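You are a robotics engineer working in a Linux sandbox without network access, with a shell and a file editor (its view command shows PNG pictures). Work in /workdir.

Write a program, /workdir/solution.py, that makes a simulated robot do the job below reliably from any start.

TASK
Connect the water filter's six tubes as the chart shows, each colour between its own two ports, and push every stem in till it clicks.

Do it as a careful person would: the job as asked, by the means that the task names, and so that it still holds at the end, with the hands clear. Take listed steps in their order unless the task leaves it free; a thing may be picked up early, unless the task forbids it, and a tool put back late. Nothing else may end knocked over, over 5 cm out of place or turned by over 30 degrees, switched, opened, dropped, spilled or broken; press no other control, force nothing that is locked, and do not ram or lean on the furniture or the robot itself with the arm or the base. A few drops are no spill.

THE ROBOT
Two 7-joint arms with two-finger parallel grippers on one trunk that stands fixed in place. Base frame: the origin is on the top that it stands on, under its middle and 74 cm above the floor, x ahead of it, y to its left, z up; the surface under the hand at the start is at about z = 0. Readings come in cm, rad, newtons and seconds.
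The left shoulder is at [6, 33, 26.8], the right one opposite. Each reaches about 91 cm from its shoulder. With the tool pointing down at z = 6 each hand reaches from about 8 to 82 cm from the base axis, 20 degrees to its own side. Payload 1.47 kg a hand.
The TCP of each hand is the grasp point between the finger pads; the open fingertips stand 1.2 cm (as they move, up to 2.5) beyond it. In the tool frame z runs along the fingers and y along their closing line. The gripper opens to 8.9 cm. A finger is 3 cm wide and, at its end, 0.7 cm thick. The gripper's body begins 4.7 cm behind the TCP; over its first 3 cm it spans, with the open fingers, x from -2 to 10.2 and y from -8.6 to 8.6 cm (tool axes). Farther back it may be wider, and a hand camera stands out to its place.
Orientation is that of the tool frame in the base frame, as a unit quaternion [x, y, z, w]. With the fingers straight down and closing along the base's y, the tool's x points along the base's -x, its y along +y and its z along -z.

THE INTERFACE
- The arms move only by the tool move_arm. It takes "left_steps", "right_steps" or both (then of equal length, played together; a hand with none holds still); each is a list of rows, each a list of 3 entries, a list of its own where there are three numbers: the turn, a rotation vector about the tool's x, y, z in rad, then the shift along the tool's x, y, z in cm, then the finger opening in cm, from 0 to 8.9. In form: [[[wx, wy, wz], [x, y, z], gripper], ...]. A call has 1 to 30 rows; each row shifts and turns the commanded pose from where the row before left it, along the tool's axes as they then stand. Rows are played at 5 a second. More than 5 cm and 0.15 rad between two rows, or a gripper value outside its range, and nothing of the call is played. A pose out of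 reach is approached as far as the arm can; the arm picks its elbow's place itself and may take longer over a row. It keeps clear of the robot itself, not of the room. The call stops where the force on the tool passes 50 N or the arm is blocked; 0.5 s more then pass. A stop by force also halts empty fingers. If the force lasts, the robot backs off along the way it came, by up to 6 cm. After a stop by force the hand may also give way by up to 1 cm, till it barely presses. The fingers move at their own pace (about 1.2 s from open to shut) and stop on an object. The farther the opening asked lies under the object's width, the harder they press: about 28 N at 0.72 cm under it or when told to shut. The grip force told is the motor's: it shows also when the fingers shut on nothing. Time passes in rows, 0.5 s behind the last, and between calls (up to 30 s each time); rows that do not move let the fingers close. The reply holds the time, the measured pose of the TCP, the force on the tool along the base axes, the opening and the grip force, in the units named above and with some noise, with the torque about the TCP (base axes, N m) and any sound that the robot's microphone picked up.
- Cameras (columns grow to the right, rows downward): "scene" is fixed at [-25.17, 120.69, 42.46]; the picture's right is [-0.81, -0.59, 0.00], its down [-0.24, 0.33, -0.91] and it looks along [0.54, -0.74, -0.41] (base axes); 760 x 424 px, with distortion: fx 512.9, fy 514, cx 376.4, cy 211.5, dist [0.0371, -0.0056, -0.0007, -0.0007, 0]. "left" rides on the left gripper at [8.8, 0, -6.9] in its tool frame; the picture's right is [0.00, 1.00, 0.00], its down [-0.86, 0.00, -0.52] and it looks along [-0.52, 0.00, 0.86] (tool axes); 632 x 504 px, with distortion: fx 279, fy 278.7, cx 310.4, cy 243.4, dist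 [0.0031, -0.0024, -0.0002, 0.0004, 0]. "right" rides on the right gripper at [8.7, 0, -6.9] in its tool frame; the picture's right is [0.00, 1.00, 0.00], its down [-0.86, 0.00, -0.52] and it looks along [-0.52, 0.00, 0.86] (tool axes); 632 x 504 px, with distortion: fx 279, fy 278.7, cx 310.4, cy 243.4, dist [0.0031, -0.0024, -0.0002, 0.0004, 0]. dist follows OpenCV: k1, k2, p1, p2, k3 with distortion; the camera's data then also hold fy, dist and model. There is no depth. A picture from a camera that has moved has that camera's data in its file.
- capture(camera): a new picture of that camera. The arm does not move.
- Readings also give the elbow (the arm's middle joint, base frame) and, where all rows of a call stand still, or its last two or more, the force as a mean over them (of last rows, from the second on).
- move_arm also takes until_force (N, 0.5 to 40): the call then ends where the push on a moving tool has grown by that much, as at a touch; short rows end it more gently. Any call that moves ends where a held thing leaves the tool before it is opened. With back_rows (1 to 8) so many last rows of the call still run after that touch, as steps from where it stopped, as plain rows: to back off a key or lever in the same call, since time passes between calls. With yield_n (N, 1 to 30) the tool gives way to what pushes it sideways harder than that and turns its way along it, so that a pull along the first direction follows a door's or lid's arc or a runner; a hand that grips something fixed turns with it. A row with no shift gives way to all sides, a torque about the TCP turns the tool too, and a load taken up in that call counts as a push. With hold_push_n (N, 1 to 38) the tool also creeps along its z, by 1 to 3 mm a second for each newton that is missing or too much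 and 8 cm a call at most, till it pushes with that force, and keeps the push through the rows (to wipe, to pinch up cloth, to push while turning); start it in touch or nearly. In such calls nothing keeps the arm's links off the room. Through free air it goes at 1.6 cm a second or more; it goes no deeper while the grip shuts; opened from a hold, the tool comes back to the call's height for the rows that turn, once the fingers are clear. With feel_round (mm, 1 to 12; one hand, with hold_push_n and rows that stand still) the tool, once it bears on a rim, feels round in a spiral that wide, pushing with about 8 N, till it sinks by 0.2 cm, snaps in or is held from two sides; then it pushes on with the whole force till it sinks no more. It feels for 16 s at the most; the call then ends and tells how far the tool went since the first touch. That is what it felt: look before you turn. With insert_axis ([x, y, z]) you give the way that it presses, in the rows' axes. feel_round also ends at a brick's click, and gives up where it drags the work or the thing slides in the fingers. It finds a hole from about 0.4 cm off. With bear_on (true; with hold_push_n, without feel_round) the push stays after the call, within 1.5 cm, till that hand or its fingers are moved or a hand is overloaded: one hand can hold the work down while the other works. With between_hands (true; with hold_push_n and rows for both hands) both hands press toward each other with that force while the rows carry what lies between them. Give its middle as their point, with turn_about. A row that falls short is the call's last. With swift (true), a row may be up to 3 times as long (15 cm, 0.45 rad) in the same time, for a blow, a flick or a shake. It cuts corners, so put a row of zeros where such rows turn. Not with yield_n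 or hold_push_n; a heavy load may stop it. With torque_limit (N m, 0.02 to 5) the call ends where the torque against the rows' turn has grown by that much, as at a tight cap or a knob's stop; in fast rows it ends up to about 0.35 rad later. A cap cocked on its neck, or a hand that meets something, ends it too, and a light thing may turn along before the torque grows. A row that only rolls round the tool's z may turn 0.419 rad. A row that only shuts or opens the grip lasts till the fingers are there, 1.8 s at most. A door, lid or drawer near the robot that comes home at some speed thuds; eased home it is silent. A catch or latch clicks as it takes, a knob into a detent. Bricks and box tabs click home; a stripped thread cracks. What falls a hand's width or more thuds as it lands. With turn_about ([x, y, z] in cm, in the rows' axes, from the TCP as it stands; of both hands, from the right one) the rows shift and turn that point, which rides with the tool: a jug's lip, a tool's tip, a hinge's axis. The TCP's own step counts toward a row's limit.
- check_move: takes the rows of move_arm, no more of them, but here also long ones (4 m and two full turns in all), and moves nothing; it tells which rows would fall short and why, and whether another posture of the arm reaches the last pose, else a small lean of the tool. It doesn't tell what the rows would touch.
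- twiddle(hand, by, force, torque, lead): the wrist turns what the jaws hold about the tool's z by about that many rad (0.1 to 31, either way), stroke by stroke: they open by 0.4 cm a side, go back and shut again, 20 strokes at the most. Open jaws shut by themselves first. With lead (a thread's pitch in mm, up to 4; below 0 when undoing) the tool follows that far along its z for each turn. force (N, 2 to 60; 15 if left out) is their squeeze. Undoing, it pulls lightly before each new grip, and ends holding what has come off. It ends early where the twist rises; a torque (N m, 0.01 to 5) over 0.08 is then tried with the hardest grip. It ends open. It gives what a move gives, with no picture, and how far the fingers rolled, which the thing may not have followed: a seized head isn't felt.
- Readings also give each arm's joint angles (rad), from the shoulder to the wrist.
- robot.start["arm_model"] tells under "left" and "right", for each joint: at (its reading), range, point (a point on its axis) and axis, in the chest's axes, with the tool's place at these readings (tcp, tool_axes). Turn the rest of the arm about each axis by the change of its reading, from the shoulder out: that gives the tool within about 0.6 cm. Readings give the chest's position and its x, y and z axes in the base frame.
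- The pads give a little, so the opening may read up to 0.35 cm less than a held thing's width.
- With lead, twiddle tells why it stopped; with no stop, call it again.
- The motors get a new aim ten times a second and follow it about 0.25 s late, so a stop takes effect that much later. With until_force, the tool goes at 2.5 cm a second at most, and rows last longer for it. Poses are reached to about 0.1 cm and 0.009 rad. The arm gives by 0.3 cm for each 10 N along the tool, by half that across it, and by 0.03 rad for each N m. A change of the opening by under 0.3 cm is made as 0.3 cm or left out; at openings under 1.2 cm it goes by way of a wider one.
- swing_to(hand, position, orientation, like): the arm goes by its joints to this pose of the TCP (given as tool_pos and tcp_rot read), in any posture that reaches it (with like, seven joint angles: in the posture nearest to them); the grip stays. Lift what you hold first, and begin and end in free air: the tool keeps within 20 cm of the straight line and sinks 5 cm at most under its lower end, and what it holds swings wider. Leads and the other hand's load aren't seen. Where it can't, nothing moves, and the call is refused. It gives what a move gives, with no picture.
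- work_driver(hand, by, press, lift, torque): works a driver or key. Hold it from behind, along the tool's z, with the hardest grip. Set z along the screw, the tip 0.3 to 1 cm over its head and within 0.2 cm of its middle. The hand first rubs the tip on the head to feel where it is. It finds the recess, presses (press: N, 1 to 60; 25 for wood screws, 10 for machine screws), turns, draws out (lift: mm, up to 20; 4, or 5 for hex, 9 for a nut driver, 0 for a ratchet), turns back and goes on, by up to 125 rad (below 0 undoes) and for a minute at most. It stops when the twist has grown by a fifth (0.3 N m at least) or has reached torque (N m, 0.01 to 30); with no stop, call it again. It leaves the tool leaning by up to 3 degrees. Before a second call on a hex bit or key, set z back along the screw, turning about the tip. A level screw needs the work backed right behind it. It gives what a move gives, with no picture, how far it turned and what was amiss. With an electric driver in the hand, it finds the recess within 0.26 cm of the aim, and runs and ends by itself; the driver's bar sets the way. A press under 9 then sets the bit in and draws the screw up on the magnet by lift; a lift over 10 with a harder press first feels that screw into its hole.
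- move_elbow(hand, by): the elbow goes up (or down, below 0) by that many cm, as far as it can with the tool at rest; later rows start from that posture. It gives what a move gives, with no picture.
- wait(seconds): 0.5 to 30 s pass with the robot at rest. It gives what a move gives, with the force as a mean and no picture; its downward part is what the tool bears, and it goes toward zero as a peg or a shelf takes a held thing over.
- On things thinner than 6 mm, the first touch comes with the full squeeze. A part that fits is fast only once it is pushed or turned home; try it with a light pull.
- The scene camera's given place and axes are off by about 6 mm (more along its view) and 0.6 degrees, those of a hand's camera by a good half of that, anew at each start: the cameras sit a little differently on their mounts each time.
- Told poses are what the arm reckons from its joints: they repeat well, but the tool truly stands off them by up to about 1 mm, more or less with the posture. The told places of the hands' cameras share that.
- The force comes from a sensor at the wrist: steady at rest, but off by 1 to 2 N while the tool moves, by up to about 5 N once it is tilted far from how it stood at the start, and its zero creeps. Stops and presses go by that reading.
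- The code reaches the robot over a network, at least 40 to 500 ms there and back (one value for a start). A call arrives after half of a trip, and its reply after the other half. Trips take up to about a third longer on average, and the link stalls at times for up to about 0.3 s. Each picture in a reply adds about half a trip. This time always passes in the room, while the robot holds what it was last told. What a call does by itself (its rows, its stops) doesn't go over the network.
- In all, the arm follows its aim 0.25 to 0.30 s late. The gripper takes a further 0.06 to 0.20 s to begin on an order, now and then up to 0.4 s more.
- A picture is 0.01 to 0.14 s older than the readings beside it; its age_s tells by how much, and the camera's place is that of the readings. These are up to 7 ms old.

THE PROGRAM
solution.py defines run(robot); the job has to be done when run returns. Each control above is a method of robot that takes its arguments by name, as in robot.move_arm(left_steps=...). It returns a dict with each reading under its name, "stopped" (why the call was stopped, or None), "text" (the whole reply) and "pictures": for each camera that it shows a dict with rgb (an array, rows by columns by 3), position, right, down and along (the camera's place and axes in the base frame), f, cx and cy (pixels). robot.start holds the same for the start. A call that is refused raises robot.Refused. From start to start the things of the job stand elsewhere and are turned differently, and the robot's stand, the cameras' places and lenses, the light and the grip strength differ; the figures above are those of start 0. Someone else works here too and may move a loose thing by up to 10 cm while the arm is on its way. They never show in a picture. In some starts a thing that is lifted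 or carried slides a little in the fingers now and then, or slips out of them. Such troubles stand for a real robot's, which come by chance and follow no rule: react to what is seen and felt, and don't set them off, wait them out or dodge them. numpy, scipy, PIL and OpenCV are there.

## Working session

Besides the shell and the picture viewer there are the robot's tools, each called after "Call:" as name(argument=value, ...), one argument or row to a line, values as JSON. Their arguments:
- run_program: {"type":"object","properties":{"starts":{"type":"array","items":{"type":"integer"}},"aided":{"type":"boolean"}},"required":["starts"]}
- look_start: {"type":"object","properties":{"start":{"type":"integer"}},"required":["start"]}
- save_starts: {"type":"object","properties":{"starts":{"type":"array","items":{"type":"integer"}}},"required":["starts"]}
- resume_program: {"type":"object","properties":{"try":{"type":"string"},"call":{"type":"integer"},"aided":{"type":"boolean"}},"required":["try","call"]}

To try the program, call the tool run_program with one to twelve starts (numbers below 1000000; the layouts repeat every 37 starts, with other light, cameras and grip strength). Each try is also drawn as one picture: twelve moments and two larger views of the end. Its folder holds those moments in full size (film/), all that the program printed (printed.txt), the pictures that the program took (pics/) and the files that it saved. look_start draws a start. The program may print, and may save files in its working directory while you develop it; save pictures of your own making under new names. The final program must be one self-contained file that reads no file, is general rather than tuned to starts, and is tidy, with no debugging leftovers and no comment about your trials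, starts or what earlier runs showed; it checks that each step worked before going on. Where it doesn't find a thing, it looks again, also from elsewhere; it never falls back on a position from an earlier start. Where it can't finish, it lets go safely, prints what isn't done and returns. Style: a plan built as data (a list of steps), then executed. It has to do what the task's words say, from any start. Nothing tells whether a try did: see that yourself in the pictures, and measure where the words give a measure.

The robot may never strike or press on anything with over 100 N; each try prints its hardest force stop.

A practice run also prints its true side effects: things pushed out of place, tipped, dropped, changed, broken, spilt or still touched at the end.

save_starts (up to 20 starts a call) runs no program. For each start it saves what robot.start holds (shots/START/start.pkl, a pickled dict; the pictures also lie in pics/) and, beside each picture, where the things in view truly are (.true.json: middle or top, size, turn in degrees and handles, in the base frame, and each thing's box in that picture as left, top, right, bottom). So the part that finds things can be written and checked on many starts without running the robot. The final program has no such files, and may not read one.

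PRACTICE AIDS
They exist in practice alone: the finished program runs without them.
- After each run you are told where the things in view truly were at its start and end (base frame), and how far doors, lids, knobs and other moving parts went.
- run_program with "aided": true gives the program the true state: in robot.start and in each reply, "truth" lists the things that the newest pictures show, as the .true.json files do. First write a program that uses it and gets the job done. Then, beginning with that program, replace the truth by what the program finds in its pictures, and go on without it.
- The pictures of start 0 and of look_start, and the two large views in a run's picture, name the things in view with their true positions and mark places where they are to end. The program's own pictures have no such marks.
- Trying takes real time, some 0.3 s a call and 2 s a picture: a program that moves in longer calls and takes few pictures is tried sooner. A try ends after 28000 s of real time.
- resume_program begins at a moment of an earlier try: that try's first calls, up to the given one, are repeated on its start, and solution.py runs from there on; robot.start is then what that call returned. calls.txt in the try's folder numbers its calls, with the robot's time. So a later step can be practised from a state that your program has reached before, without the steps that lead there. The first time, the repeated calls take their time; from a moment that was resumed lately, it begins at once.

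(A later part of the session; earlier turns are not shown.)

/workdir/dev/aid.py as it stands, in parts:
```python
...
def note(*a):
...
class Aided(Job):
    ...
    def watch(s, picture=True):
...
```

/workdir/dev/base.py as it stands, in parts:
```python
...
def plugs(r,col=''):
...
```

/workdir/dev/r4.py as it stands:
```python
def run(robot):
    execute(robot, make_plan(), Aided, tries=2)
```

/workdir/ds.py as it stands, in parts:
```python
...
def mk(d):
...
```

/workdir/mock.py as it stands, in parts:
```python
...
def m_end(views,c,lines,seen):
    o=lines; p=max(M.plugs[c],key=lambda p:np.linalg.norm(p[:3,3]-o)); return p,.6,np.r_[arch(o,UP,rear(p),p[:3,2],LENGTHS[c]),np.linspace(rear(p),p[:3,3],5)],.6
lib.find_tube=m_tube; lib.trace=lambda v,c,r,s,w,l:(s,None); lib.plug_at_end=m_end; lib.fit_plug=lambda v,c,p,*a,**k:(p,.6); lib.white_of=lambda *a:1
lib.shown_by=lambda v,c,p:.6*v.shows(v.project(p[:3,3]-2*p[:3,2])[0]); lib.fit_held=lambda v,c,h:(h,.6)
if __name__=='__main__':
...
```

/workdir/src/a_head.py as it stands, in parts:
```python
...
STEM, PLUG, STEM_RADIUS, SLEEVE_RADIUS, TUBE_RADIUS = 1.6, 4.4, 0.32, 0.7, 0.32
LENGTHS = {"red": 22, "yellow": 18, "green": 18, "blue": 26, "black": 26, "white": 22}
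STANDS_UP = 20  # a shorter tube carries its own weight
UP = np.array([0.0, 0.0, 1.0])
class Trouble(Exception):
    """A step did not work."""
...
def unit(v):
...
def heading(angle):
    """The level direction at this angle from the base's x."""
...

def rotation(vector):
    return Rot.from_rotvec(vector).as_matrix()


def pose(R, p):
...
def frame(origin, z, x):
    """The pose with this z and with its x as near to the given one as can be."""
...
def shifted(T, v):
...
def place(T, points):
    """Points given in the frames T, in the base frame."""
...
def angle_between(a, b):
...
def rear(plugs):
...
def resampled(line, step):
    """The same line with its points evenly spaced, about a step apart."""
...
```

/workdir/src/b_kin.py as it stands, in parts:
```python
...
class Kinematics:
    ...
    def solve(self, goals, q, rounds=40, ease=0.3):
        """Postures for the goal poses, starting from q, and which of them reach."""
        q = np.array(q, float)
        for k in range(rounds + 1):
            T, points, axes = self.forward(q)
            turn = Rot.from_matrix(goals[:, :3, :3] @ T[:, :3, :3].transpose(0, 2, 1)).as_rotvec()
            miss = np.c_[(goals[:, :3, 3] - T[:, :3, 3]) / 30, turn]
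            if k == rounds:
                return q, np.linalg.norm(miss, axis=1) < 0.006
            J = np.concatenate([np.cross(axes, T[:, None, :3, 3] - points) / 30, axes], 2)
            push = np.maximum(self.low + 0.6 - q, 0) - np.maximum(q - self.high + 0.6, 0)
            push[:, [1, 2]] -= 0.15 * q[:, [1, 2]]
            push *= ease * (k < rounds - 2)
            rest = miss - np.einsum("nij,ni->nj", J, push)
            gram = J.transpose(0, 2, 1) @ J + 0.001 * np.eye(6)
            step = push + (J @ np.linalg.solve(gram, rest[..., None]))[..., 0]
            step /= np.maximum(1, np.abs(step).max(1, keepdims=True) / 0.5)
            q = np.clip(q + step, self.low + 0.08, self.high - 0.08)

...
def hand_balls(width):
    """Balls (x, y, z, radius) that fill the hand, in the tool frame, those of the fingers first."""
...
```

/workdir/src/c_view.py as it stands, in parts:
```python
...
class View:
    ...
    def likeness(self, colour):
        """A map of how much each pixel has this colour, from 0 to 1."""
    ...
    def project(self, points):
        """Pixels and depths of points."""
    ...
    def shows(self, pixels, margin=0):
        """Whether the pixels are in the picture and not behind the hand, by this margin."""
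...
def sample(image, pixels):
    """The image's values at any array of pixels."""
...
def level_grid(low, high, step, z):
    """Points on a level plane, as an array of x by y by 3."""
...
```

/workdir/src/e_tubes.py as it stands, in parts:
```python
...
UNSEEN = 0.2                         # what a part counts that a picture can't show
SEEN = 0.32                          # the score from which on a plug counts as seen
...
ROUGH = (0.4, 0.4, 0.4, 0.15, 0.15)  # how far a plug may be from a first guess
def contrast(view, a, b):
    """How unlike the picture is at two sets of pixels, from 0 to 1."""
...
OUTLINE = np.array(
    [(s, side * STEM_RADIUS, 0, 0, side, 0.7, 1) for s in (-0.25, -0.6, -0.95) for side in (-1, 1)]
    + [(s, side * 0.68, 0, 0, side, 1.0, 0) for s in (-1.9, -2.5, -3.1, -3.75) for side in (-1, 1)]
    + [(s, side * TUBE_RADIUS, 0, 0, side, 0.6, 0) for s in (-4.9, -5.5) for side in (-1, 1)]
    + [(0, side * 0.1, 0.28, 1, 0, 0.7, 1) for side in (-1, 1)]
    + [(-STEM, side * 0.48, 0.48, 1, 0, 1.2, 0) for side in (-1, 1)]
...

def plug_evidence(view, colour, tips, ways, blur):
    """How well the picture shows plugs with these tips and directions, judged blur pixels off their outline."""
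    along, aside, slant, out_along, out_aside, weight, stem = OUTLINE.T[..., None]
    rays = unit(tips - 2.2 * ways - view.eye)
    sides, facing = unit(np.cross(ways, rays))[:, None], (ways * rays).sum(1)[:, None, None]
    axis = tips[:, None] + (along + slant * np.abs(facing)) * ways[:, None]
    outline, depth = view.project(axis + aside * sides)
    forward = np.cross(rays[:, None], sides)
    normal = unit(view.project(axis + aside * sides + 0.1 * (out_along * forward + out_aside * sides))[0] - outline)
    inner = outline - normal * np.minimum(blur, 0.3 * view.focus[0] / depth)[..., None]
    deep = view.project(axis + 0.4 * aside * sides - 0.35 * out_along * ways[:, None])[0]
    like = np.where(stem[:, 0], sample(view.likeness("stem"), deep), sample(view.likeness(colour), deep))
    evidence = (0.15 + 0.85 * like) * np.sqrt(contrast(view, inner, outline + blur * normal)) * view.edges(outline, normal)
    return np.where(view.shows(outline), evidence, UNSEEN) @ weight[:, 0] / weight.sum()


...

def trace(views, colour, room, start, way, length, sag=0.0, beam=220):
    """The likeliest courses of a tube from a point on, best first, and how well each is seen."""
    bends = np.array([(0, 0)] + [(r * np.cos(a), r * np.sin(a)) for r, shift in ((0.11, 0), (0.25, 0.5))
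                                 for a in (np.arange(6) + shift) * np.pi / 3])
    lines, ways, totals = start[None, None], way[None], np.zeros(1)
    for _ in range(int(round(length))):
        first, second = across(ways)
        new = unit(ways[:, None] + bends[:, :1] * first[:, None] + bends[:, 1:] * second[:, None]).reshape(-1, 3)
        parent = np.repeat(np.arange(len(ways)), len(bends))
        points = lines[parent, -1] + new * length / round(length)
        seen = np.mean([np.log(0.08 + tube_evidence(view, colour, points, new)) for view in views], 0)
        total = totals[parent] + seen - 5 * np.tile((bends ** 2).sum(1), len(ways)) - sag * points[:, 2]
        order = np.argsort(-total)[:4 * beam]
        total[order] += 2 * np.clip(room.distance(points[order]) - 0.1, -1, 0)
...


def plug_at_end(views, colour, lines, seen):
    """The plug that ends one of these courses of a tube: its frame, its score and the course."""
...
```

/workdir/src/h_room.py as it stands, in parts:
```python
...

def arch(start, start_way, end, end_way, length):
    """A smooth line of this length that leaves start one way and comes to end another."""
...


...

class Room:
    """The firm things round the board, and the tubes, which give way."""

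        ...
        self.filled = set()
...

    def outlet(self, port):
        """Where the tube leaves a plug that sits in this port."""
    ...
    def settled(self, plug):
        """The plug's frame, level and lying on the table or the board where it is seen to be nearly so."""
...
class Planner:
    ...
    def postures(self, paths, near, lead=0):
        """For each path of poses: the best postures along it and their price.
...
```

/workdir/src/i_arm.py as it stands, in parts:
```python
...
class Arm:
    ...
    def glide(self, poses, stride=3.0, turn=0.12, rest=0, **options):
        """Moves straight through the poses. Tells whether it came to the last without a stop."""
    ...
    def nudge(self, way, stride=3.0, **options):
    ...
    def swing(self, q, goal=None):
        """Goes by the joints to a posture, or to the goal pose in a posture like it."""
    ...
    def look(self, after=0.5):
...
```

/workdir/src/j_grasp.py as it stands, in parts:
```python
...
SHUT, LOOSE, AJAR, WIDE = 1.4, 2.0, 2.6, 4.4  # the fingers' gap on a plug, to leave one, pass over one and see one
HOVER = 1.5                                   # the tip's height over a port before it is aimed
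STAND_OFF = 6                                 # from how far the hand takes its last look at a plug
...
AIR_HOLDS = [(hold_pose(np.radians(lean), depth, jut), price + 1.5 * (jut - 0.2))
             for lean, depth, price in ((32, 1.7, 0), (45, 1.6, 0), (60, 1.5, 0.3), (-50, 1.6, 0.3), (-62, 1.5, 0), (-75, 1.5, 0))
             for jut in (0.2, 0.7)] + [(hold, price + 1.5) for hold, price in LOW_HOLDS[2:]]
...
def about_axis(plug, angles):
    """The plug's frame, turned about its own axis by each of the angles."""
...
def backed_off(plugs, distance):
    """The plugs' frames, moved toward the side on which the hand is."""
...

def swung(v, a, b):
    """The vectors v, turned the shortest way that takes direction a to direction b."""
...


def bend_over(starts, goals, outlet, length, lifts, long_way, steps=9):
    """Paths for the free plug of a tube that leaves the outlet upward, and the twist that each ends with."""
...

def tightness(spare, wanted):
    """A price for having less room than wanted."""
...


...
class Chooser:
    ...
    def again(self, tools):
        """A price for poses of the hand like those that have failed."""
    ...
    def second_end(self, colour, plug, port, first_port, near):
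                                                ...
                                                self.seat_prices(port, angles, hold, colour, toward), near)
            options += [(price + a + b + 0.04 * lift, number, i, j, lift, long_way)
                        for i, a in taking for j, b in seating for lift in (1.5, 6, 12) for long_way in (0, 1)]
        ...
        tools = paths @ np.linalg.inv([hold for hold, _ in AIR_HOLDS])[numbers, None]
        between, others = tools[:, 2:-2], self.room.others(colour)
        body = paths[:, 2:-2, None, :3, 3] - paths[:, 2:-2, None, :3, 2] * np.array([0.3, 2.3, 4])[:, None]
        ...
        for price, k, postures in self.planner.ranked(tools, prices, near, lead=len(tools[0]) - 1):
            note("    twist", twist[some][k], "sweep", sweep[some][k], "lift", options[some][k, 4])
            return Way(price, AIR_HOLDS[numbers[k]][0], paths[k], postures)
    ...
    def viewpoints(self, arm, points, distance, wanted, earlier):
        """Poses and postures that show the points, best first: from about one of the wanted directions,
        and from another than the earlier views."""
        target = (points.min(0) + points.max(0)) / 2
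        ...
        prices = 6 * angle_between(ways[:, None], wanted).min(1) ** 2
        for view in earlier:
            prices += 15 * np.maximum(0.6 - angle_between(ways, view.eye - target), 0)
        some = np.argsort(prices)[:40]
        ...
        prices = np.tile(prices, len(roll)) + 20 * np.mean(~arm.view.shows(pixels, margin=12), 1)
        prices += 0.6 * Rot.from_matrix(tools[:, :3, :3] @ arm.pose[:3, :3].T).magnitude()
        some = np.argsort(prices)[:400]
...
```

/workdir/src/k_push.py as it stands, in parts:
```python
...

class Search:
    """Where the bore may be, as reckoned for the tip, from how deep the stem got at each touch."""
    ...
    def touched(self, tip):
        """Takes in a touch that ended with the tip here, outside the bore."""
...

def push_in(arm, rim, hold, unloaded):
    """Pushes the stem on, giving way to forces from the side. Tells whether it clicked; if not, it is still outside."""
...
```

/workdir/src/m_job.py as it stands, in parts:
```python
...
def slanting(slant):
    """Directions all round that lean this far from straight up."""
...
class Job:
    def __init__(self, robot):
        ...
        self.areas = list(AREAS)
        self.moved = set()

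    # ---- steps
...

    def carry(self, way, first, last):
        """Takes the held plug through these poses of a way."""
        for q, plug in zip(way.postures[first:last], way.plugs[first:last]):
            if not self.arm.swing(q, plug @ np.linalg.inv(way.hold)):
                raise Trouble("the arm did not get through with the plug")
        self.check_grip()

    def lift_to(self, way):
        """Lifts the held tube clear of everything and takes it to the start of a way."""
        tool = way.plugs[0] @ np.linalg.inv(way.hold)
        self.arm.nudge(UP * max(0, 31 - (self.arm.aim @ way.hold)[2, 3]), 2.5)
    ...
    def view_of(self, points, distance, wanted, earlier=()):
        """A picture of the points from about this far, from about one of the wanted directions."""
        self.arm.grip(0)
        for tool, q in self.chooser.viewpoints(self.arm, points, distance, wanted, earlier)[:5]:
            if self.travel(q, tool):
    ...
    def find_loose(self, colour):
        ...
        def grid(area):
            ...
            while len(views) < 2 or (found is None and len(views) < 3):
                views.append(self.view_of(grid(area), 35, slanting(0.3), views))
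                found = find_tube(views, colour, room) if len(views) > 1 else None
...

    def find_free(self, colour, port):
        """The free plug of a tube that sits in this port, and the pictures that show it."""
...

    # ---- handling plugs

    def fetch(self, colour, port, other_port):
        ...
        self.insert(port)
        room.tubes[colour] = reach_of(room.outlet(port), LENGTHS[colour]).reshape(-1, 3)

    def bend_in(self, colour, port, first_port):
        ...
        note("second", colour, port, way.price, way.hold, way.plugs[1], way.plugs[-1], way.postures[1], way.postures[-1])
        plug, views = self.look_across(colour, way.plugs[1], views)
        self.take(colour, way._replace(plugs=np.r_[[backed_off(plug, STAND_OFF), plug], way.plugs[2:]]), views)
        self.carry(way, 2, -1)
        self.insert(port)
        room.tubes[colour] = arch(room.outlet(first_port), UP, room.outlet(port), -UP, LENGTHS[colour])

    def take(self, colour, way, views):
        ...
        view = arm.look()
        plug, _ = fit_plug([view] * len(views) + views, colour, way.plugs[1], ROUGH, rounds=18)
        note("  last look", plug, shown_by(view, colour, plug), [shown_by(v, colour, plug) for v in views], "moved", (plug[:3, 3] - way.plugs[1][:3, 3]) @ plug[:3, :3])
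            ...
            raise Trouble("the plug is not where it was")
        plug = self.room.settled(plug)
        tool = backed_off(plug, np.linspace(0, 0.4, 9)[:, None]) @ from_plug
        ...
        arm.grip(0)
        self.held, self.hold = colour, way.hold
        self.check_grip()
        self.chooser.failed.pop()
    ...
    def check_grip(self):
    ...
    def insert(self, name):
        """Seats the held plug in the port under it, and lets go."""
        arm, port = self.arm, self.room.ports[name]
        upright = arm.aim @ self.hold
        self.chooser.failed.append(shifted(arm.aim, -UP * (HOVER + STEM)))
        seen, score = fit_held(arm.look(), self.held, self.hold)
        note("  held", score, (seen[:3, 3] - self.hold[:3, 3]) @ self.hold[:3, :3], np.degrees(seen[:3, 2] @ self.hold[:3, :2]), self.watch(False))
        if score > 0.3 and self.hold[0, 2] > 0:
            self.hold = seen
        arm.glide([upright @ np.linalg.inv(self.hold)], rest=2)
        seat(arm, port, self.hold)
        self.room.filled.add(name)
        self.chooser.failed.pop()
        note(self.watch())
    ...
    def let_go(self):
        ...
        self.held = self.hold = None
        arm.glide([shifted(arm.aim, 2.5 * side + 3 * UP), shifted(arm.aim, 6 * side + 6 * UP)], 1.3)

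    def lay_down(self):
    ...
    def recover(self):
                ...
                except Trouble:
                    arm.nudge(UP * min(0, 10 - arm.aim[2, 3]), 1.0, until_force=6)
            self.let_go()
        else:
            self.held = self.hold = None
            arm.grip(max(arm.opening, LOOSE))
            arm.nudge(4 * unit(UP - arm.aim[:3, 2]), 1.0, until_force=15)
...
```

```bash
cd /workdir && python3 - <<'EOF'
p='src/a_head.py'; s=open(p).read()
s=s.replace('''def rotation(vector):
    return Rot.from_rotvec(vector).as_matrix()
''','''def rotation(vectors):
    return Rot.from_rotvec(np.reshape(vectors, (-1, 3))).as_matrix().reshape(np.shape(vectors) + (3,))


def spin_between(a, b):
    """The rotation vectors, in the base frame, that turn the frames a to the frames b."""
    R = b[..., :3, :3] @ np.swapaxes(a[..., :3, :3], -1, -2)
    return Rot.from_matrix(R.reshape(-1, 3, 3)).as_rotvec().reshape(R.shape[:-1])


def norm(v):
    return np.linalg.norm(v, axis=-1)
''')
open(p,'w').write(s)

p='src/b_kin.py'; s=open(p).read()
s=s.replace('''            turn = Rot.from_matrix(goals[:, :3, :3] @ T[:, :3, :3].transpose(0, 2, 1)).as_rotvec()
            miss = np.c_[(goals[:, :3, 3] - T[:, :3, 3]) / 30, turn]
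''','''            miss = np.c_[(goals[:, :3, 3] - T[:, :3, 3]) / 30, spin_between(T, goals)]
''')
open(p,'w').write(s)

p='src/j_grasp.py'; s=open(p).read()
a=s.index('def swung('); b=s.index('def tightness(')
s=s[:a]+'''def bend_over(starts, goals, outlet, length, lifts, circling, steps=14):
    """Paths for the free plug of a tube that leaves the outlet upward, and the twist that each ends with.

    The tube keeps close to an even arc, whose bend is a level vector as long as the arc's angle. The bend
    goes straight over to the goal's or circles round to it, and the plug rises on the way by the lift.
    """
    t = np.linspace(0, 1, steps + 1)[:, None]

    def blend(pairs):
        return pairs[:, :1] * (1 - t) + pairs[:, 1:] * t

    def tipped(bends):
        return rotation(np.cross(UP, bends))

    def even_chord(bends):
        return length * np.sinc(norm(bends) / (2 * np.pi))[..., None] * UP

    ends = np.stack([starts, goals], 1)
    chords, along = rear(ends) - outlet, ends[..., :3, 2]
    bearing = np.unwrap(np.arctan2(chords[..., 1], chords[..., 0]))[..., None]
    angle = np.arctan2((along * heading(bearing[..., 0])).sum(-1), along[..., 2])[..., None]
    angle = (angle + np.pi / 2) % (2 * np.pi) - np.pi / 2
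    bend = angle * heading(bearing[..., 0])
    bends = np.where(circling[:, None, None], blend(angle) * heading(blend(bearing)[..., 0]), blend(bend))
    rest = np.swapaxes(tipped(bend), -1, -2) @ ends[..., :3, :3]
    twist = spin_between(rest[:, 0], rest[:, 1])
    R = tipped(bends) @ rotation(twist[:, None] * t) @ rest[:, :1]
    uneven = np.einsum("...ji,...j", tipped(bend / 2), chords) - even_chord(bend)
    chord = np.einsum("...ij,...j", tipped(bends / 2), even_chord(bends) + blend(uneven))
    reach = np.minimum(norm(chord), np.maximum(norm(chords[:, :1]), length - 1.5))[..., None]
    chord = reach * unit(chord + lifts[:, None, None] * np.sin(np.pi * t) ** 0.6 * UP)
    return pose(R, outlet + chord + PLUG * R[..., 2]), norm(twist)


def tangle(outlet, plugs, hold, length):
    """How deep the hand reaches into the course of the tube whose plug it holds at these poses."""
    line = arch(outlet, rear(plugs), plugs[..., :3, 2], length, np.linspace(0.2, 0.9, 9))
    line = place(hold @ np.linalg.inv(plugs), line)
    depth = np.zeros(line.shape[:-1])
    for ball in hand_balls(SHUT):
        depth = np.maximum(depth, ball[3] + TUBE_RADIUS - norm(line - ball[:3]))
    return depth.max(-1)


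'''+s[b:]
a=s.index('            options += [(price + a + b'); b=s.index('        between, others =')
s=s[:a]+'''            options += [(price + a + b + 0.04 * lift, number, i, j, lift, circling)
                        for i, a in taking for j, b in seating for lift in (2, 7, 14) for circling in (0, 1)]
        if not options:
            return None
        options = np.array(sorted(options)[:6000])
        prices, (numbers, i, j) = options[:, 0], options[:, 1:4].T.astype(int)
        paths, twist = bend_over(frames[i], goals[j], outlet, LENGTHS[colour], options[:, 4], options[:, 5] > 0)
        sweep = norm(spin_between(paths[:, :-1], paths[:, 1:])).sum(1)
        prices = prices + 0.3 * twist ** 2 + 0.3 * sweep
        some = np.argsort(prices)[:900]
        paths, prices, numbers = paths[some], prices[some], numbers[some]
        holds = np.array([hold for hold, _ in AIR_HOLDS])[numbers, None]
        tangled = tangle(outlet, paths[:, 2::2], holds, LENGTHS[colour])
        prices += 0.6 * tangled.max(1) ** 2
        paths = np.concatenate([backed_off(paths[:, :1], STAND_OFF), paths, shifted(paths[:, -1:], -UP * (HOVER + STEM))], 1)
        tools = paths @ np.linalg.inv(holds)
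'''+s[b:]
s=s.replace('''"lift", options[some][k, 4])''','''"lift", options[some][k, 4:], "tangle", tangled[k])''')
s=s.replace('''        for view in earlier:
            prices += 15 * np.maximum(0.6 - angle_between(ways, view.eye - target), 0)''','''        for eye in earlier:
            prices += 15 * np.maximum(0.6 - angle_between(ways, eye - target), 0)''')
s=s.replace("and from another than the earlier views.","and from another than the earlier eyes.")
s=s.replace("0.6 * Rot.from_matrix(tools[:, :3, :3] @ arm.pose[:3, :3].T).magnitude()","0.6 * norm(spin_between(arm.pose, tools))")
open(p,'w').write(s)

p='src/h_room.py'; s=open(p).read()
a=s.index('def arch('); b=s.index('class Room')
s=s[:a]+'''def arch(outlet, ends, ways, length, shares):
    """Points of tubes of this length that leave the outlet upward and come to these ends along these directions."""
    t, ends, ways = shares[:, None], ends[..., None, :], ways[..., None, :]
    pull = 0.686 * (length - 0.6 * norm(ends - outlet))[..., None]
    return ((1 - t) ** 3 * outlet + 3 * (1 - t) ** 2 * t * (outlet + pull * UP)
            + 3 * (1 - t) * t ** 2 * (ends - pull * ways) + t ** 3 * ends)


def reach_of(outlet, length, bend):
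    """Points all over the room in which a tube may be that leaves the outlet upward and bends by up to this angle."""
    bends = np.linspace(0.05, bend, 7)[:, None, None, None]
    along = np.linspace(0.1, 1, 10)[:, None, None] * bends
    ways = heading(np.radians(np.arange(0, 360, 20)))
    return outlet + (length + PLUG) / bends * (np.sin(along) * UP + (1 - np.cos(along)) * ways)


'''+s[b:]
open(p,'w').write(s)

p='src/e_tubes.py'; s=open(p).read()
a=s.index('def plug_evidence('); b=s.index('def trace(')
s=s[:a]+'''def plug_outline(view, tips, ways, blur):
    """For each point of the plugs' outlines: its pixel, one well inside, and how clear an edge is seen there."""
    along, aside, slant, out_along, out_aside = OUTLINE.T[:5, :, None]
    rays = unit(tips - 2.2 * ways - view.eye)
    sides, facing = unit(np.cross(ways, rays))[:, None], (ways * rays).sum(1)[:, None, None]
    axis = tips[:, None] + (along + slant * np.abs(facing)) * ways[:, None]
    outline, depth = view.project(axis + aside * sides)
    forward = np.cross(rays[:, None], sides)
    normal = unit(view.project(axis + aside * sides + 0.1 * (out_along * forward + out_aside * sides))[0] - outline)
    inner = outline - normal * np.minimum(blur, 0.3 * view.focus[0] / depth)[..., None]
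    deep = view.project(axis + 0.4 * aside * sides - 0.35 * out_along * ways[:, None])[0]
    return outline, deep, np.sqrt(contrast(view, inner, outline + blur * normal)) * view.edges(outline, normal)


def plug_evidence(view, colour, tips, ways, blur):
    """How well the picture shows plugs with these tips and directions, judged blur pixels off their outline."""
    outline, deep, edges = plug_outline(view, tips, ways, blur)
    weight, stem = OUTLINE.T[5:]
    like = np.where(stem, sample(view.likeness("stem"), deep), sample(view.likeness(colour), deep))
    return np.where(view.shows(outline), (0.15 + 0.85 * like) * edges, UNSEEN) @ weight / weight.sum()


def plug_score(views, colour, tips, ways, blur):
    """The evidence of all the pictures, the near ones counting more; it is nothing under the table."""
    seen = [np.log(0.05 + plug_evidence(view, colour, tips, ways, blur)) for view in views]
    seen = np.exp(np.average(seen, 0, [1 / norm(view.eye - tips.mean(0)) for view in views])) - 0.05
    heights = tips[:, 2:] - ways[:, 2:] * [STEM, PLUG] - SLEEVE_RADIUS
    return seen - np.interp(heights, (-2, -0.05, 0, 2), (0.5, 0, 0, 0.015)).sum(1)


def fit_plug(views, colour, plug, reach, rounds=14, count=160):
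    """The best plug frame near the given one, and its score.

    reach tells how far to look: along the frame's three axes, then in tilts toward its x and its y.
    """
    random = np.random.default_rng(0)
    mean, spread = np.zeros(5), np.diag(np.square(reach))
    for blur in np.geomspace(2.6, 1.1, rounds):
        tried = random.multivariate_normal(mean, spread, count, method="cholesky")
        tried[0] = mean
        ways = unit(np.c_[tried[:, 3:], np.ones(count)]) @ plug[:3, :3].T
        tips = place(plug, tried[:, :3] - 2.5 * UP) + 2.5 * ways
        scores = plug_score(views, colour, tips, ways, blur)
        best = tried[np.argsort(0.002 * np.square(tried / reach).sum(1) - scores)[:count // 8]]
        spread = 0.3 * spread + 0.7 * (best - mean).T @ (best - mean) / len(best) + 1e-9 * np.eye(5)
        mean = best.mean(0)
    return frame(tips[0], ways[0], plug[:3, 0]), scores[0]


def shown_by(view, colour, plug):
    """How well one picture shows a plug at this frame."""
    return plug_evidence(view, colour, plug[None, :3, 3], plug[None, :3, 2], 1.4)[0]


def slide_in_fingers(view, hold):
    """How far the held plug is seen to have slid forward along its axis."""
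    plug, tried = view.tool @ hold, level_grid((-1.5, -0.1), (1.2, 0.1), 0.05, 0).reshape(-1, 3)[:, ::-1]
    edges = plug_outline(view, place(plug, tried), np.tile(plug[:3, 2], (len(tried), 1)), 1.4)[2]
    clear_of_pads = np.abs(OUTLINE[:, 1]) < 0.6
    scores = np.average(edges, 1, OUTLINE[:, 5] * clear_of_pads) - 0.05 * np.abs(tried[:, 2])
    return tried[scores.argmax(), 2] if scores.max() > 0.42 else 0.0


'''+s[b:]
s=s.replace("((0.11, 0), (0.25, 0.5))","((0.11, 0), (0.25, 0.5), (0.45, 0))")
s=s.replace("- 5 * np.tile((bends ** 2).sum(1), len(ways))","- 5 * np.tile((bends ** 2).sum(1), len(ways))")
open(p,'w').write(s)
EOF
cat > t30.py <<'EOF'
from ds import *
C=pickle.load(open('v/held.pkl','rb'))
R=np.array([(slide_in_fingers(mk(d),hold),tr,slide_in_fingers(mk(d),hold@pose(np.eye(3),[0,0,.7]))+.7,slide_in_fingers(mk(d),hold@pose(np.eye(3),[0,0,-.6]))-.6) for run,c,ln,hold,d,need,tr in C if ln>0])
print(np.nanpercentile(np.abs(R[:,0]-R[:,1]),[50,90,100]),np.percentile(np.abs(R[:,2]-R[:,0]),[50,90,95,100]),np.percentile(np.abs(R[:,3]-R[:,0]),[50,90,95,100]),np.abs(R[:,0]).max())
EOF
export OMP_NUM_THREADS=1 OPENBLAS_NUM_THREADS=1; python3 t30.py
```

```text
[0.04 0.1  0.21] [0.   0.   0.   0.85] [0.  0.  0.  0.2] 0.29999999999999893
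```

```bash
cd /workdir && python3 - <<'EOF'
p='src/k_push.py'; s=open(p).read()
a=s.index('def push_in(')
s=s[:a]+'''def give(tool, force):
    """How far the arm gives under a force."""
    return 0.015 * (force + tool[:3, 2] * (tool[:3, 2] @ force))


def push_on(arm, unloaded, more, farther):
    """One step down, by so much more force and so much farther, that also eases the force from the side."""
    aside = (arm.force - unloaded) * [1, 1, 0]
    aside *= 1.2 * min(1, 6 / max(norm(aside), 1))
    arm.nudge(give(arm.aim, aside - more * UP) - farther * UP, 0.16, rest=2)
    return arm.force - unloaded


def push_in(arm, rim, hold, unloaded):
    """Pushes the stem on till it clicks or goes no farther. Tells whether it clicked, and how deep it got."""
    arm.sounds, force, depth = "", np.zeros(3), 0
    for _ in range(24):
        if force[2] < 4:
            force = push_on(arm, unloaded, 0, 0.26 if depth > 0.6 else 0.18)
        else:
            force = push_on(arm, unloaded, 6 if norm(force[:2]) < 2.5 else 1.5, 0.04)
        depth = rim - (arm.pose @ hold)[2, 3]
        note("  push %.2f" % depth, force, arm.sounds.strip(), arm.width)
        clicked = "snap" in arm.sounds or "click" in arm.sounds
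        if clicked or force[2] > (8.5 if depth < ENTERED else 36) or depth > STEM + 0.9 or arm.width < SHUT - 0.3:
            break
    if clicked:
        for _ in range(3):
            if force[2] < 13:
                force = push_on(arm, unloaded, 6, 0.04)
                note("  more %.2f" % (rim - (arm.pose @ hold)[2, 3]), force)
    arm.nudge(give(arm.aim, UP * max(0, force[2] - 2)), 0.3, rest=2)
    return clicked, depth


def straighten(arm, port, rim, hold, unloaded):
    """Tilts a plug that has gone in askew one way and the other, and pushes again. Tells whether it clicked."""
    plug = arm.pose @ hold
    askew = np.sign((port - plug[:3, 3]) @ plug[:3, 0])
    for tilt in (-0.13 * askew, 0.26 * askew):
        arm.nudge(UP * (rim - 0.7 - (arm.pose @ hold)[2, 3]), 0.3)
        R = rotation(tilt * plug[:3, 1])
        arm.glide([pose(R, port - R @ port) @ arm.aim], 0.3, 0.04, rest=2)
        note("  tilt", tilt, arm.force - unloaded)
        clicked, depth = push_in(arm, rim, hold, unloaded)
        if clicked or not ENTERED < depth < STEM + 0.9:
            break
    return clicked


def seat(arm, port, hold):
    """Touches the port lightly, here and there, till the stem sinks in, and pushes it home."""
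    level, unloaded, side = arm.aim, arm.force, (arm.aim @ hold)[:3, 0]
    search = Search(0.08 ** 2 * np.eye(3) + 0.15 ** 2 * np.outer(side, side))
    for _ in range(16):
        guess = search.best()
        above = shifted(level, port + guess + 0.35 * UP - (level @ hold)[:3, 3])
        arm.glide([shifted(arm.aim, UP * max(0, above[2, 3] - arm.aim[2, 3])), above], 0.5, rest=1)
        miss = (above - arm.pose)[:3, 3] * [1, 1, 0]
        arm.nudge(0.6 * miss - 1.3 * UP, 0.05, until_force=4.5)
        tip = (arm.pose @ hold)[:3, 3] - port
        note("  probe", guess, "->", tip, arm.force)
        if arm.width < SHUT - 0.3:
            raise Trouble("the plug left the fingers")
        if tip[2] < guess[2] - 0.18:
            arm.rest()
            clicked, depth = push_in(arm, port[2] + guess[2], hold, unloaded)
            if clicked or (ENTERED < depth < STEM + 0.9 and straighten(arm, port, port[2] + guess[2], hold, unloaded)):
                return
            if depth > ENTERED:
                raise Trouble("the stem did not click")
        search.touched(tip)
    raise Trouble("the bore was not found")
'''
s=s.replace('''class Search:''','''ENTERED = 0.65  # a stem that has gone this deep is in the bore


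class Search:''')
open(p,'w').write(s)

p='src/m_job.py'; s=open(p).read()
s=s.replace('''        self.moved = set()
''','''        self.trail = []               # the postures and poses by which the held plug has been bent over
        self.moved, self.bent = set(), set()  # tubes that have been laid elsewhere, and that have been bent over
''')
s=s.replace('''    def carry(self, way, first, last):
        """Takes the held plug through these poses of a way."""
        for q, plug in zip(way.postures[first:last], way.plugs[first:last]):
            if not self.arm.swing(q, plug @ np.linalg.inv(way.hold)):
                raise Trouble("the arm did not get through with the plug")
        self.check_grip()
''','''    def carry(self, way, first, last):
        """Takes the held plug through these poses of a way."""
        arm, unloaded = self.arm, self.arm.force
        for q, plug in zip(way.postures[first:last], way.plugs[first:last]):
            self.trail.append((arm.joints, arm.aim))
            if not arm.swing(q, plug @ np.linalg.inv(way.hold)) or norm(arm.force - unloaded) > 8:
                self.chooser.failed.append(way.plugs[-1] @ np.linalg.inv(way.hold))
                raise Trouble("something holds the plug back")
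            self.check_grip()
''')
s=s.replace("self.chooser.viewpoints(self.arm, points, distance, wanted, earlier)[:5]","self.chooser.viewpoints(self.arm, points, distance, wanted, earlier)[:5]")
s=s.replace("views.append(self.view_of(grid(area), 35, slanting(0.3), views))","views.append(self.view_of(grid(area), 35, slanting(0.3), [view.eye for view in views]))")
a=s.index('    def find_free('); b=s.index('    # ---- handling plugs')
s=s[:a]+'''    def stands_up(self, colour):
        return LENGTHS[colour] < STANDS_UP and colour not in self.bent

    def lose_sight(self, colour, port):
        """Notes that a tube that sits in this port may be anywhere in its reach, and gives that reach."""
        reach = reach_of(self.room.outlet(port), LENGTHS[colour], 0.5 if self.stands_up(colour) else 2.3)
        self.room.tubes[colour] = reach.reshape(-1, 3)
        return reach

    def find_free(self, colour, port):
        """The free plug of a tube that sits in this port, and the pictures that show it."""
        room = self.room
        points = np.r_[self.lose_sight(colour, port)[::3, 4::5, ::3].reshape(-1, 3), [room.outlet(port)]]
        distance, wanted = (28, slanting(1.0)) if self.stands_up(colour) else (40, slanting(0.4))
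        views = [self.view_of(points, distance, wanted)]
        for _ in range(5):
            views = views[-2:] + [self.view_of(points, distance, wanted, [view.eye for view in views[-2:]])]
            lines, seen = trace(views, colour, room, room.outlet(port), UP, LENGTHS[colour] + 1.6)
            plug, score, line, seen = plug_at_end(views, colour, lines, seen)
            showing = [view for view in views if shown_by(view, colour, plug) > SEEN]
            note("  free", colour, plug, score, seen, np.array([shown_by(view, colour, plug) for view in views]))
            if seen > SEEN and len(showing) > 1:
                room.tubes[colour] = resampled(line, 0.5)
                return plug, showing[-2:]
            if seen > SEEN:
                points, distance, wanted = np.r_[line[::4], line[-5:]], 34, slanting(0.6)
        raise Trouble("the free plug is not seen")

    def look_across(self, colour, way, views):
        """The frame of a hanging plug once it is at rest, from a close look across the hand's way to it."""
        plug = first = way.plugs[1]
        wanted = about_axis(plug, np.radians([-90, -75, -60, 60, 75, 90]))[:, :3, 0]
        last_eye = (way.plugs[0] @ np.linalg.inv(way.hold) @ self.arm.mount)[:3, 3]
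        view = self.view_of(np.linspace(plug[:3, 3], rear(plug), 3), 19, wanted, [last_eye])
        for _ in range(12):
            plug, _ = fit_plug([view], colour, plug, (0.6, 0.6, 0.6, 0.12, 0.12), rounds=16)
            view = self.arm.look(1.0)
            later, score = fit_plug([view], colour, plug, (0.2, 0.2, 0.2, 0.03, 0.03))
            note("  across", later, score, "drift", apart(view, plug, later), apart(view, first, later))
            if score < SEEN:
                raise Trouble("the plug is not where it was")
            if apart(view, plug, later) < 0.08:
                views = [view] + (views if apart(view, first, later) < 0.8 else [])
                return fit_plug(views, colour, later, ROUGH)[0], views
        raise Trouble("the plug does not come to rest")

'''+s[b:]
s=s.replace('''        room.tubes[colour] = reach_of(room.outlet(port), LENGTHS[colour]).reshape(-1, 3)
''','''        self.lose_sight(colour, port)
''')
s=s.replace('''self.look_across(colour, way.plugs[1], views)''','''self.look_across(colour, way, views)''')
s=s.replace('''        self.carry(way, 2, -1)
        self.insert(port)
        room.tubes[colour] = arch(room.outlet(first_port), UP, room.outlet(port), -UP, LENGTHS[colour])
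''','''        self.bent.add(colour)
        self.carry(way, 2, -1)
        self.insert(port)
        room.tubes[colour] = arch(room.outlet(first_port), room.outlet(port), -UP, LENGTHS[colour], np.linspace(0, 1, 50))
''')
a=s.index("        plug, _ = fit_plug([view] * len(views)"); b=s.index("        plug = self.room.settled(plug)")
s=s[:a]+'''        plug, _ = fit_plug([view] + views, colour, way.plugs[1], ROUGH, rounds=18)
        alone, best = fit_plug([view], colour, plug, ROUGH)
        note("  last look", plug, shown_by(view, colour, plug), best, apart(view, plug, alone), np.array([shown_by(v, colour, plug) for v in views]), "moved", (plug[:3, 3] - way.plugs[1][:3, 3]) @ plug[:3, :3])
        if shown_by(view, colour, plug) < max(SEEN, 0.75 * best):
            raise Trouble("the plug is not where it was")
'''+s[b:]
s=s.replace("        self.held, self.hold = colour, way.hold\n","        self.held, self.hold, self.trail = colour, way.hold, []\n")
a=s.index("        upright = arm.aim @ self.hold"); b=s.index("        seat(arm, port, self.hold)")
s=s[:a]+'''        self.chooser.failed.append(shifted(arm.aim, -UP * (HOVER + STEM)))
        if self.hold[0, 2] > 0:
            slid = slide_in_fingers(arm.look(), self.hold)
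            note("  held", slid, self.watch(False))
            self.hold = shifted(self.hold, self.hold[:3, 2] * slid * (abs(slid) > 0.15))
        else:
            note("  held", self.watch())
        arm.rest()
'''+s[b:]
s=s.replace('''        arm.glide([shifted(arm.aim, 2.5 * side + 3 * UP), shifted(arm.aim, 6 * side + 6 * UP)], 1.3)
''','''        if not arm.glide([shifted(arm.aim, 2.5 * side + 3 * UP), shifted(arm.aim, 6 * side + 6 * UP)], 0.5, until_force=8):
            note("  CAUGHT", arm.force)
            for way in (-arm.aim[:3, 2], side, UP):
                arm.nudge(4 * way, 0.5, until_force=6)
''')
s=s.replace('''                    arm.nudge(UP * min(0, 10 - arm.aim[2, 3]), 1.0, until_force=6)
            self.let_go()''','''                    arm.nudge(UP * min(0, 10 - arm.aim[2, 3]), 1.0, until_force=6)
            else:
                for q, tool in self.trail[:1:-1]:
                    arm.swing(q, tool)
            self.let_go()''')
open(p,'w').write(s)

p='src/e_tubes.py'; s=open(p).read()
s=s.replace('''def slide_in_fingers(''','''def apart(view, a, b):
    """How far apart the sleeves of two plugs are, across the line of sight."""
    a, b = (plug[:3, 3] - 3 * plug[:3, 2] - view.eye for plug in (a, b))
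    return angle_between(a, b) * norm(a)


def slide_in_fingers(''')
open(p,'w').write(s)
p='mock.py'; s=open(p).read()
s=s.replace("lib.fit_held=lambda v,c,h:(h,.6)","lib.slide_in_fingers=lambda v,h:0.")
open(p,'w').write(s)
EOF
export OMP_NUM_THREADS=1 OPENBLAS_NUM_THREADS=1; time python3 mock.py dev/r4.py 0 5:36.2 | grep -E "^(#|first|second|TROUBLE|filled|    twist|Trace|  File|.*Error)" | sed 's/  */ /g' | cut -c1-230
```

```text
##### 0
first green membrane in 1.96 6.39 <[0.91 0. 5.01] z az0 pol34 x az0> <[43.29 85.32 0.7 ] z az3 pol90 x az93> <[22.6 44.2 4.65] z az-180 pol180 x az120> [-1. 0.74 -0.3 1.83 1.63 1.04 -2.41] [-1.11 -0.43 -0.06 2.91 0.5 1.09 0.6 ]
Traceback (most recent call last):
 File "<string>", line 70, in execute
 File "/workdir/src/m_job.py", line 61, in plug_in
 File "/workdir/src/m_job.py", line 213, in bend_in
 File "<string>", line 38, in f
 File "/workdir/src/m_job.py", line 156, in find_free
 File "/workdir/mock.py", line 59, in m_end
 File "/workdir/src/h_room.py", line 14, in arch
TypeError: 'int' object is not subscriptable
plug_in ['green', 'carbon out', 'membrane in'] TypeError: 'int' object is not subscriptable []
##### 5
first green membrane in 0.92 5.03 <[0.72 0. 4.72] z az0 pol34 x az0> <[24.45 82.57 0.7 ] z az-171 pol90 x az99> <[27.6 44.2 4.65] z az-180 pol180 x az135> [-0.84 1.22 -0.08 0.88 -0.54 1.81 2.48] [-1.51 -0.51 0.52 2.94 0.94 1.11 0.
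Traceback (most recent call last):
 File "<string>", line 70, in execute
 File "/workdir/src/m_job.py", line 61, in plug_in
 File "/workdir/src/m_job.py", line 213, in bend_in
 File "<string>", line 38, in f
 File "/workdir/src/m_job.py", line 156, in find_free
 File "/workdir/mock.py", line 59, in m_end
 File "/workdir/src/h_room.py", line 14, in arch
TypeError: 'int' object is not subscriptable
plug_in ['green', 'carbon out', 'membrane in'] TypeError: 'int' object is not subscriptable []
real	0m6.954s
user	0m6.761s
sys	0m0.165s
```

```bash
cd /workdir && sed -i 's/arch(o,UP,rear(p),p\[:3,2\],LENGTHS\[c\])/arch(o,rear(p),p[:3,2],LENGTHS[c],np.linspace(0,1,40))/' mock.py; export OMP_NUM_THREADS=1 OPENBLAS_NUM_THREADS=1; time python3 mock.py dev/r4.py 0 5:36.2 | grep -E "^(#|second|TROUBLE|filled|    twist|Trace|  File|.*Error)" | sed 's/  */ /g' | cut -c1-170
```

```text
##### 0
 twist 0.26 sweep 3.15 lift [2. 0.] tangle [0. 0. 0. 0. 0. 0. 0.]
second green carbon out 2.05 <[-3.13 0. 3.26] z az180 pol62 x az-180> <[22.66 44.09 30.82] z az0 pol0 x az-45> <[22.6 53. 4.65] z az-96 pol180 x az60> [ 0.38 0.43 -0.12 2
TROUBLE 156 there is no way to take the free plug
TROUBLE 168 there is no way to take the free plug
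 twist 1.09 sweep 1.00 lift [2. 1.] tangle [0. 0. 0. 0. 0. 0. 0.]
second blue polisher in 2.71 <[-3.13 0. 3.26] z az180 pol62 x az-180> <[27.76 21.2 8.92] z az-120 pol126 x az-39> <[22.6 35.4 4.65] z az85 pol180 x az-60> [-1.79 -0.9 1.9
 twist 0.52 sweep 3.18 lift [2. 0.] tangle [0. 0. 0. 0. 0. 0. 0.]
second yellow sediment out 2.30 <[-3.43 0. 2.27] z az180 pol75 x az-180> <[39.77 53.12 30.82] z az0 pol0 x az-75> <[39.8 60.5 4.65] z az0 pol180 x az105> [ 0.39 0.33 -0.2
 twist 1.32 sweep 1.41 lift [7. 1.] tangle [0. 0. 0. 0. 0. 0. 0.]
second black membrane waste 4.09 <[1.74 0. 4.47] z az0 pol32 x az0> <[16.32 39.59 8.92] z az150 pol126 x az106> <[39.8 46.3 4.65] z az-54 pol180 x az60> [-0.47 -0.59 0.25
 twist 0.68 sweep 1.99 lift [7. 0.] tangle [0. 0. 0. 0. 0. 0. 0.]
second red supply 1.62 <[1.74 0. 4.47] z az0 pol32 x az0> <[40.04 50.46 12.92] z az-30 pol126 x az-30> <[34.2 68.5 4.65] z az-35 pol180 x az60> [-0.68 -0.34 -0.03 2.63 0.
filled 11 clock 738.4454533470484 ['white/faucet: there is no way to take the free plug', 'white/faucet: there is no way to take the free plug']
##### 5
 twist 0.00 sweep 3.14 lift [2. 0.] tangle [0. 0. 0. 0. 0. 0. 0.]
second green carbon out 2.22 <[-3.13 0. 3.26] z az180 pol62 x az-180> <[27.69 44.11 30.82] z az0 pol0 x az-60> <[27.6 53. 4.65] z az-83 pol180 x az60> [ 0.53 0.44 -0.16 2
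 twist 0.45 sweep 1.09 lift [2. 0.] tangle [0. 0. 0. 0. 0. 0. 0.]
second white faucet 1.35 <[2.4 0. 4.14] z az0 pol45 x az0> <[34.76 17.96 12.92] z az-120 pol126 x az-49> <[32.2 27.5 4.65] z az-33 pol180 x az-90> [-0.34 0.34 0.65 1.95 0
 twist 1.09 sweep 1.08 lift [7. 0.] tangle [0. 0. 0. 0. 0. 0. 0.]
second blue polisher in 3.10 <[2. 0. 4.9] z az0 pol32 x az0> <[32.76 21.2 8.92] z az-120 pol126 x az-49> <[27.6 35.4 4.65] z az86 pol180 x az-75> [ 0.37 0.2 -0.3 2.18 0.3
 twist 0.52 sweep 3.18 lift [2. 0.] tangle [0. 0. 0. 0. 0. 0. 0.]
second yellow sediment out 2.34 <[-3.43 0. 2.27] z az180 pol75 x az-180> <[44.77 53.12 30.82] z az0 pol0 x az-75> <[44.8 60.5 4.65] z az0 pol180 x az105> [ 0.67 0.5 -0.56
 twist 0.01 sweep 0.96 lift [2. 0.] tangle [0. 0. 0. 0. 0. 0. 0.]
second black membrane waste 2.61 <[1.74 0. 4.47] z az0 pol32 x az0> <[42.22 51.63 8.92] z az90 pol126 x az90> <[44.8 46.3 4.65] z az75 pol180 x az75> [-0.63 -0.14 0.36 2.
 twist 0.68 sweep 1.99 lift [7. 0.] tangle [0. 0. 0. 0. 0. 0. 0.]
second red supply 1.62 <[1.74 0. 4.47] z az0 pol32 x az0> <[45.04 50.45 12.92] z az-30 pol126 x az-30> <[39.2 68.5 4.65] z az-36 pol180 x az60> [-0.74 -0.2 0.12 2.51 0.54
filled 12 clock 769.9026635496898 []
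real	2m8.965s
user	2m0.581s
sys	0m4.899s
```

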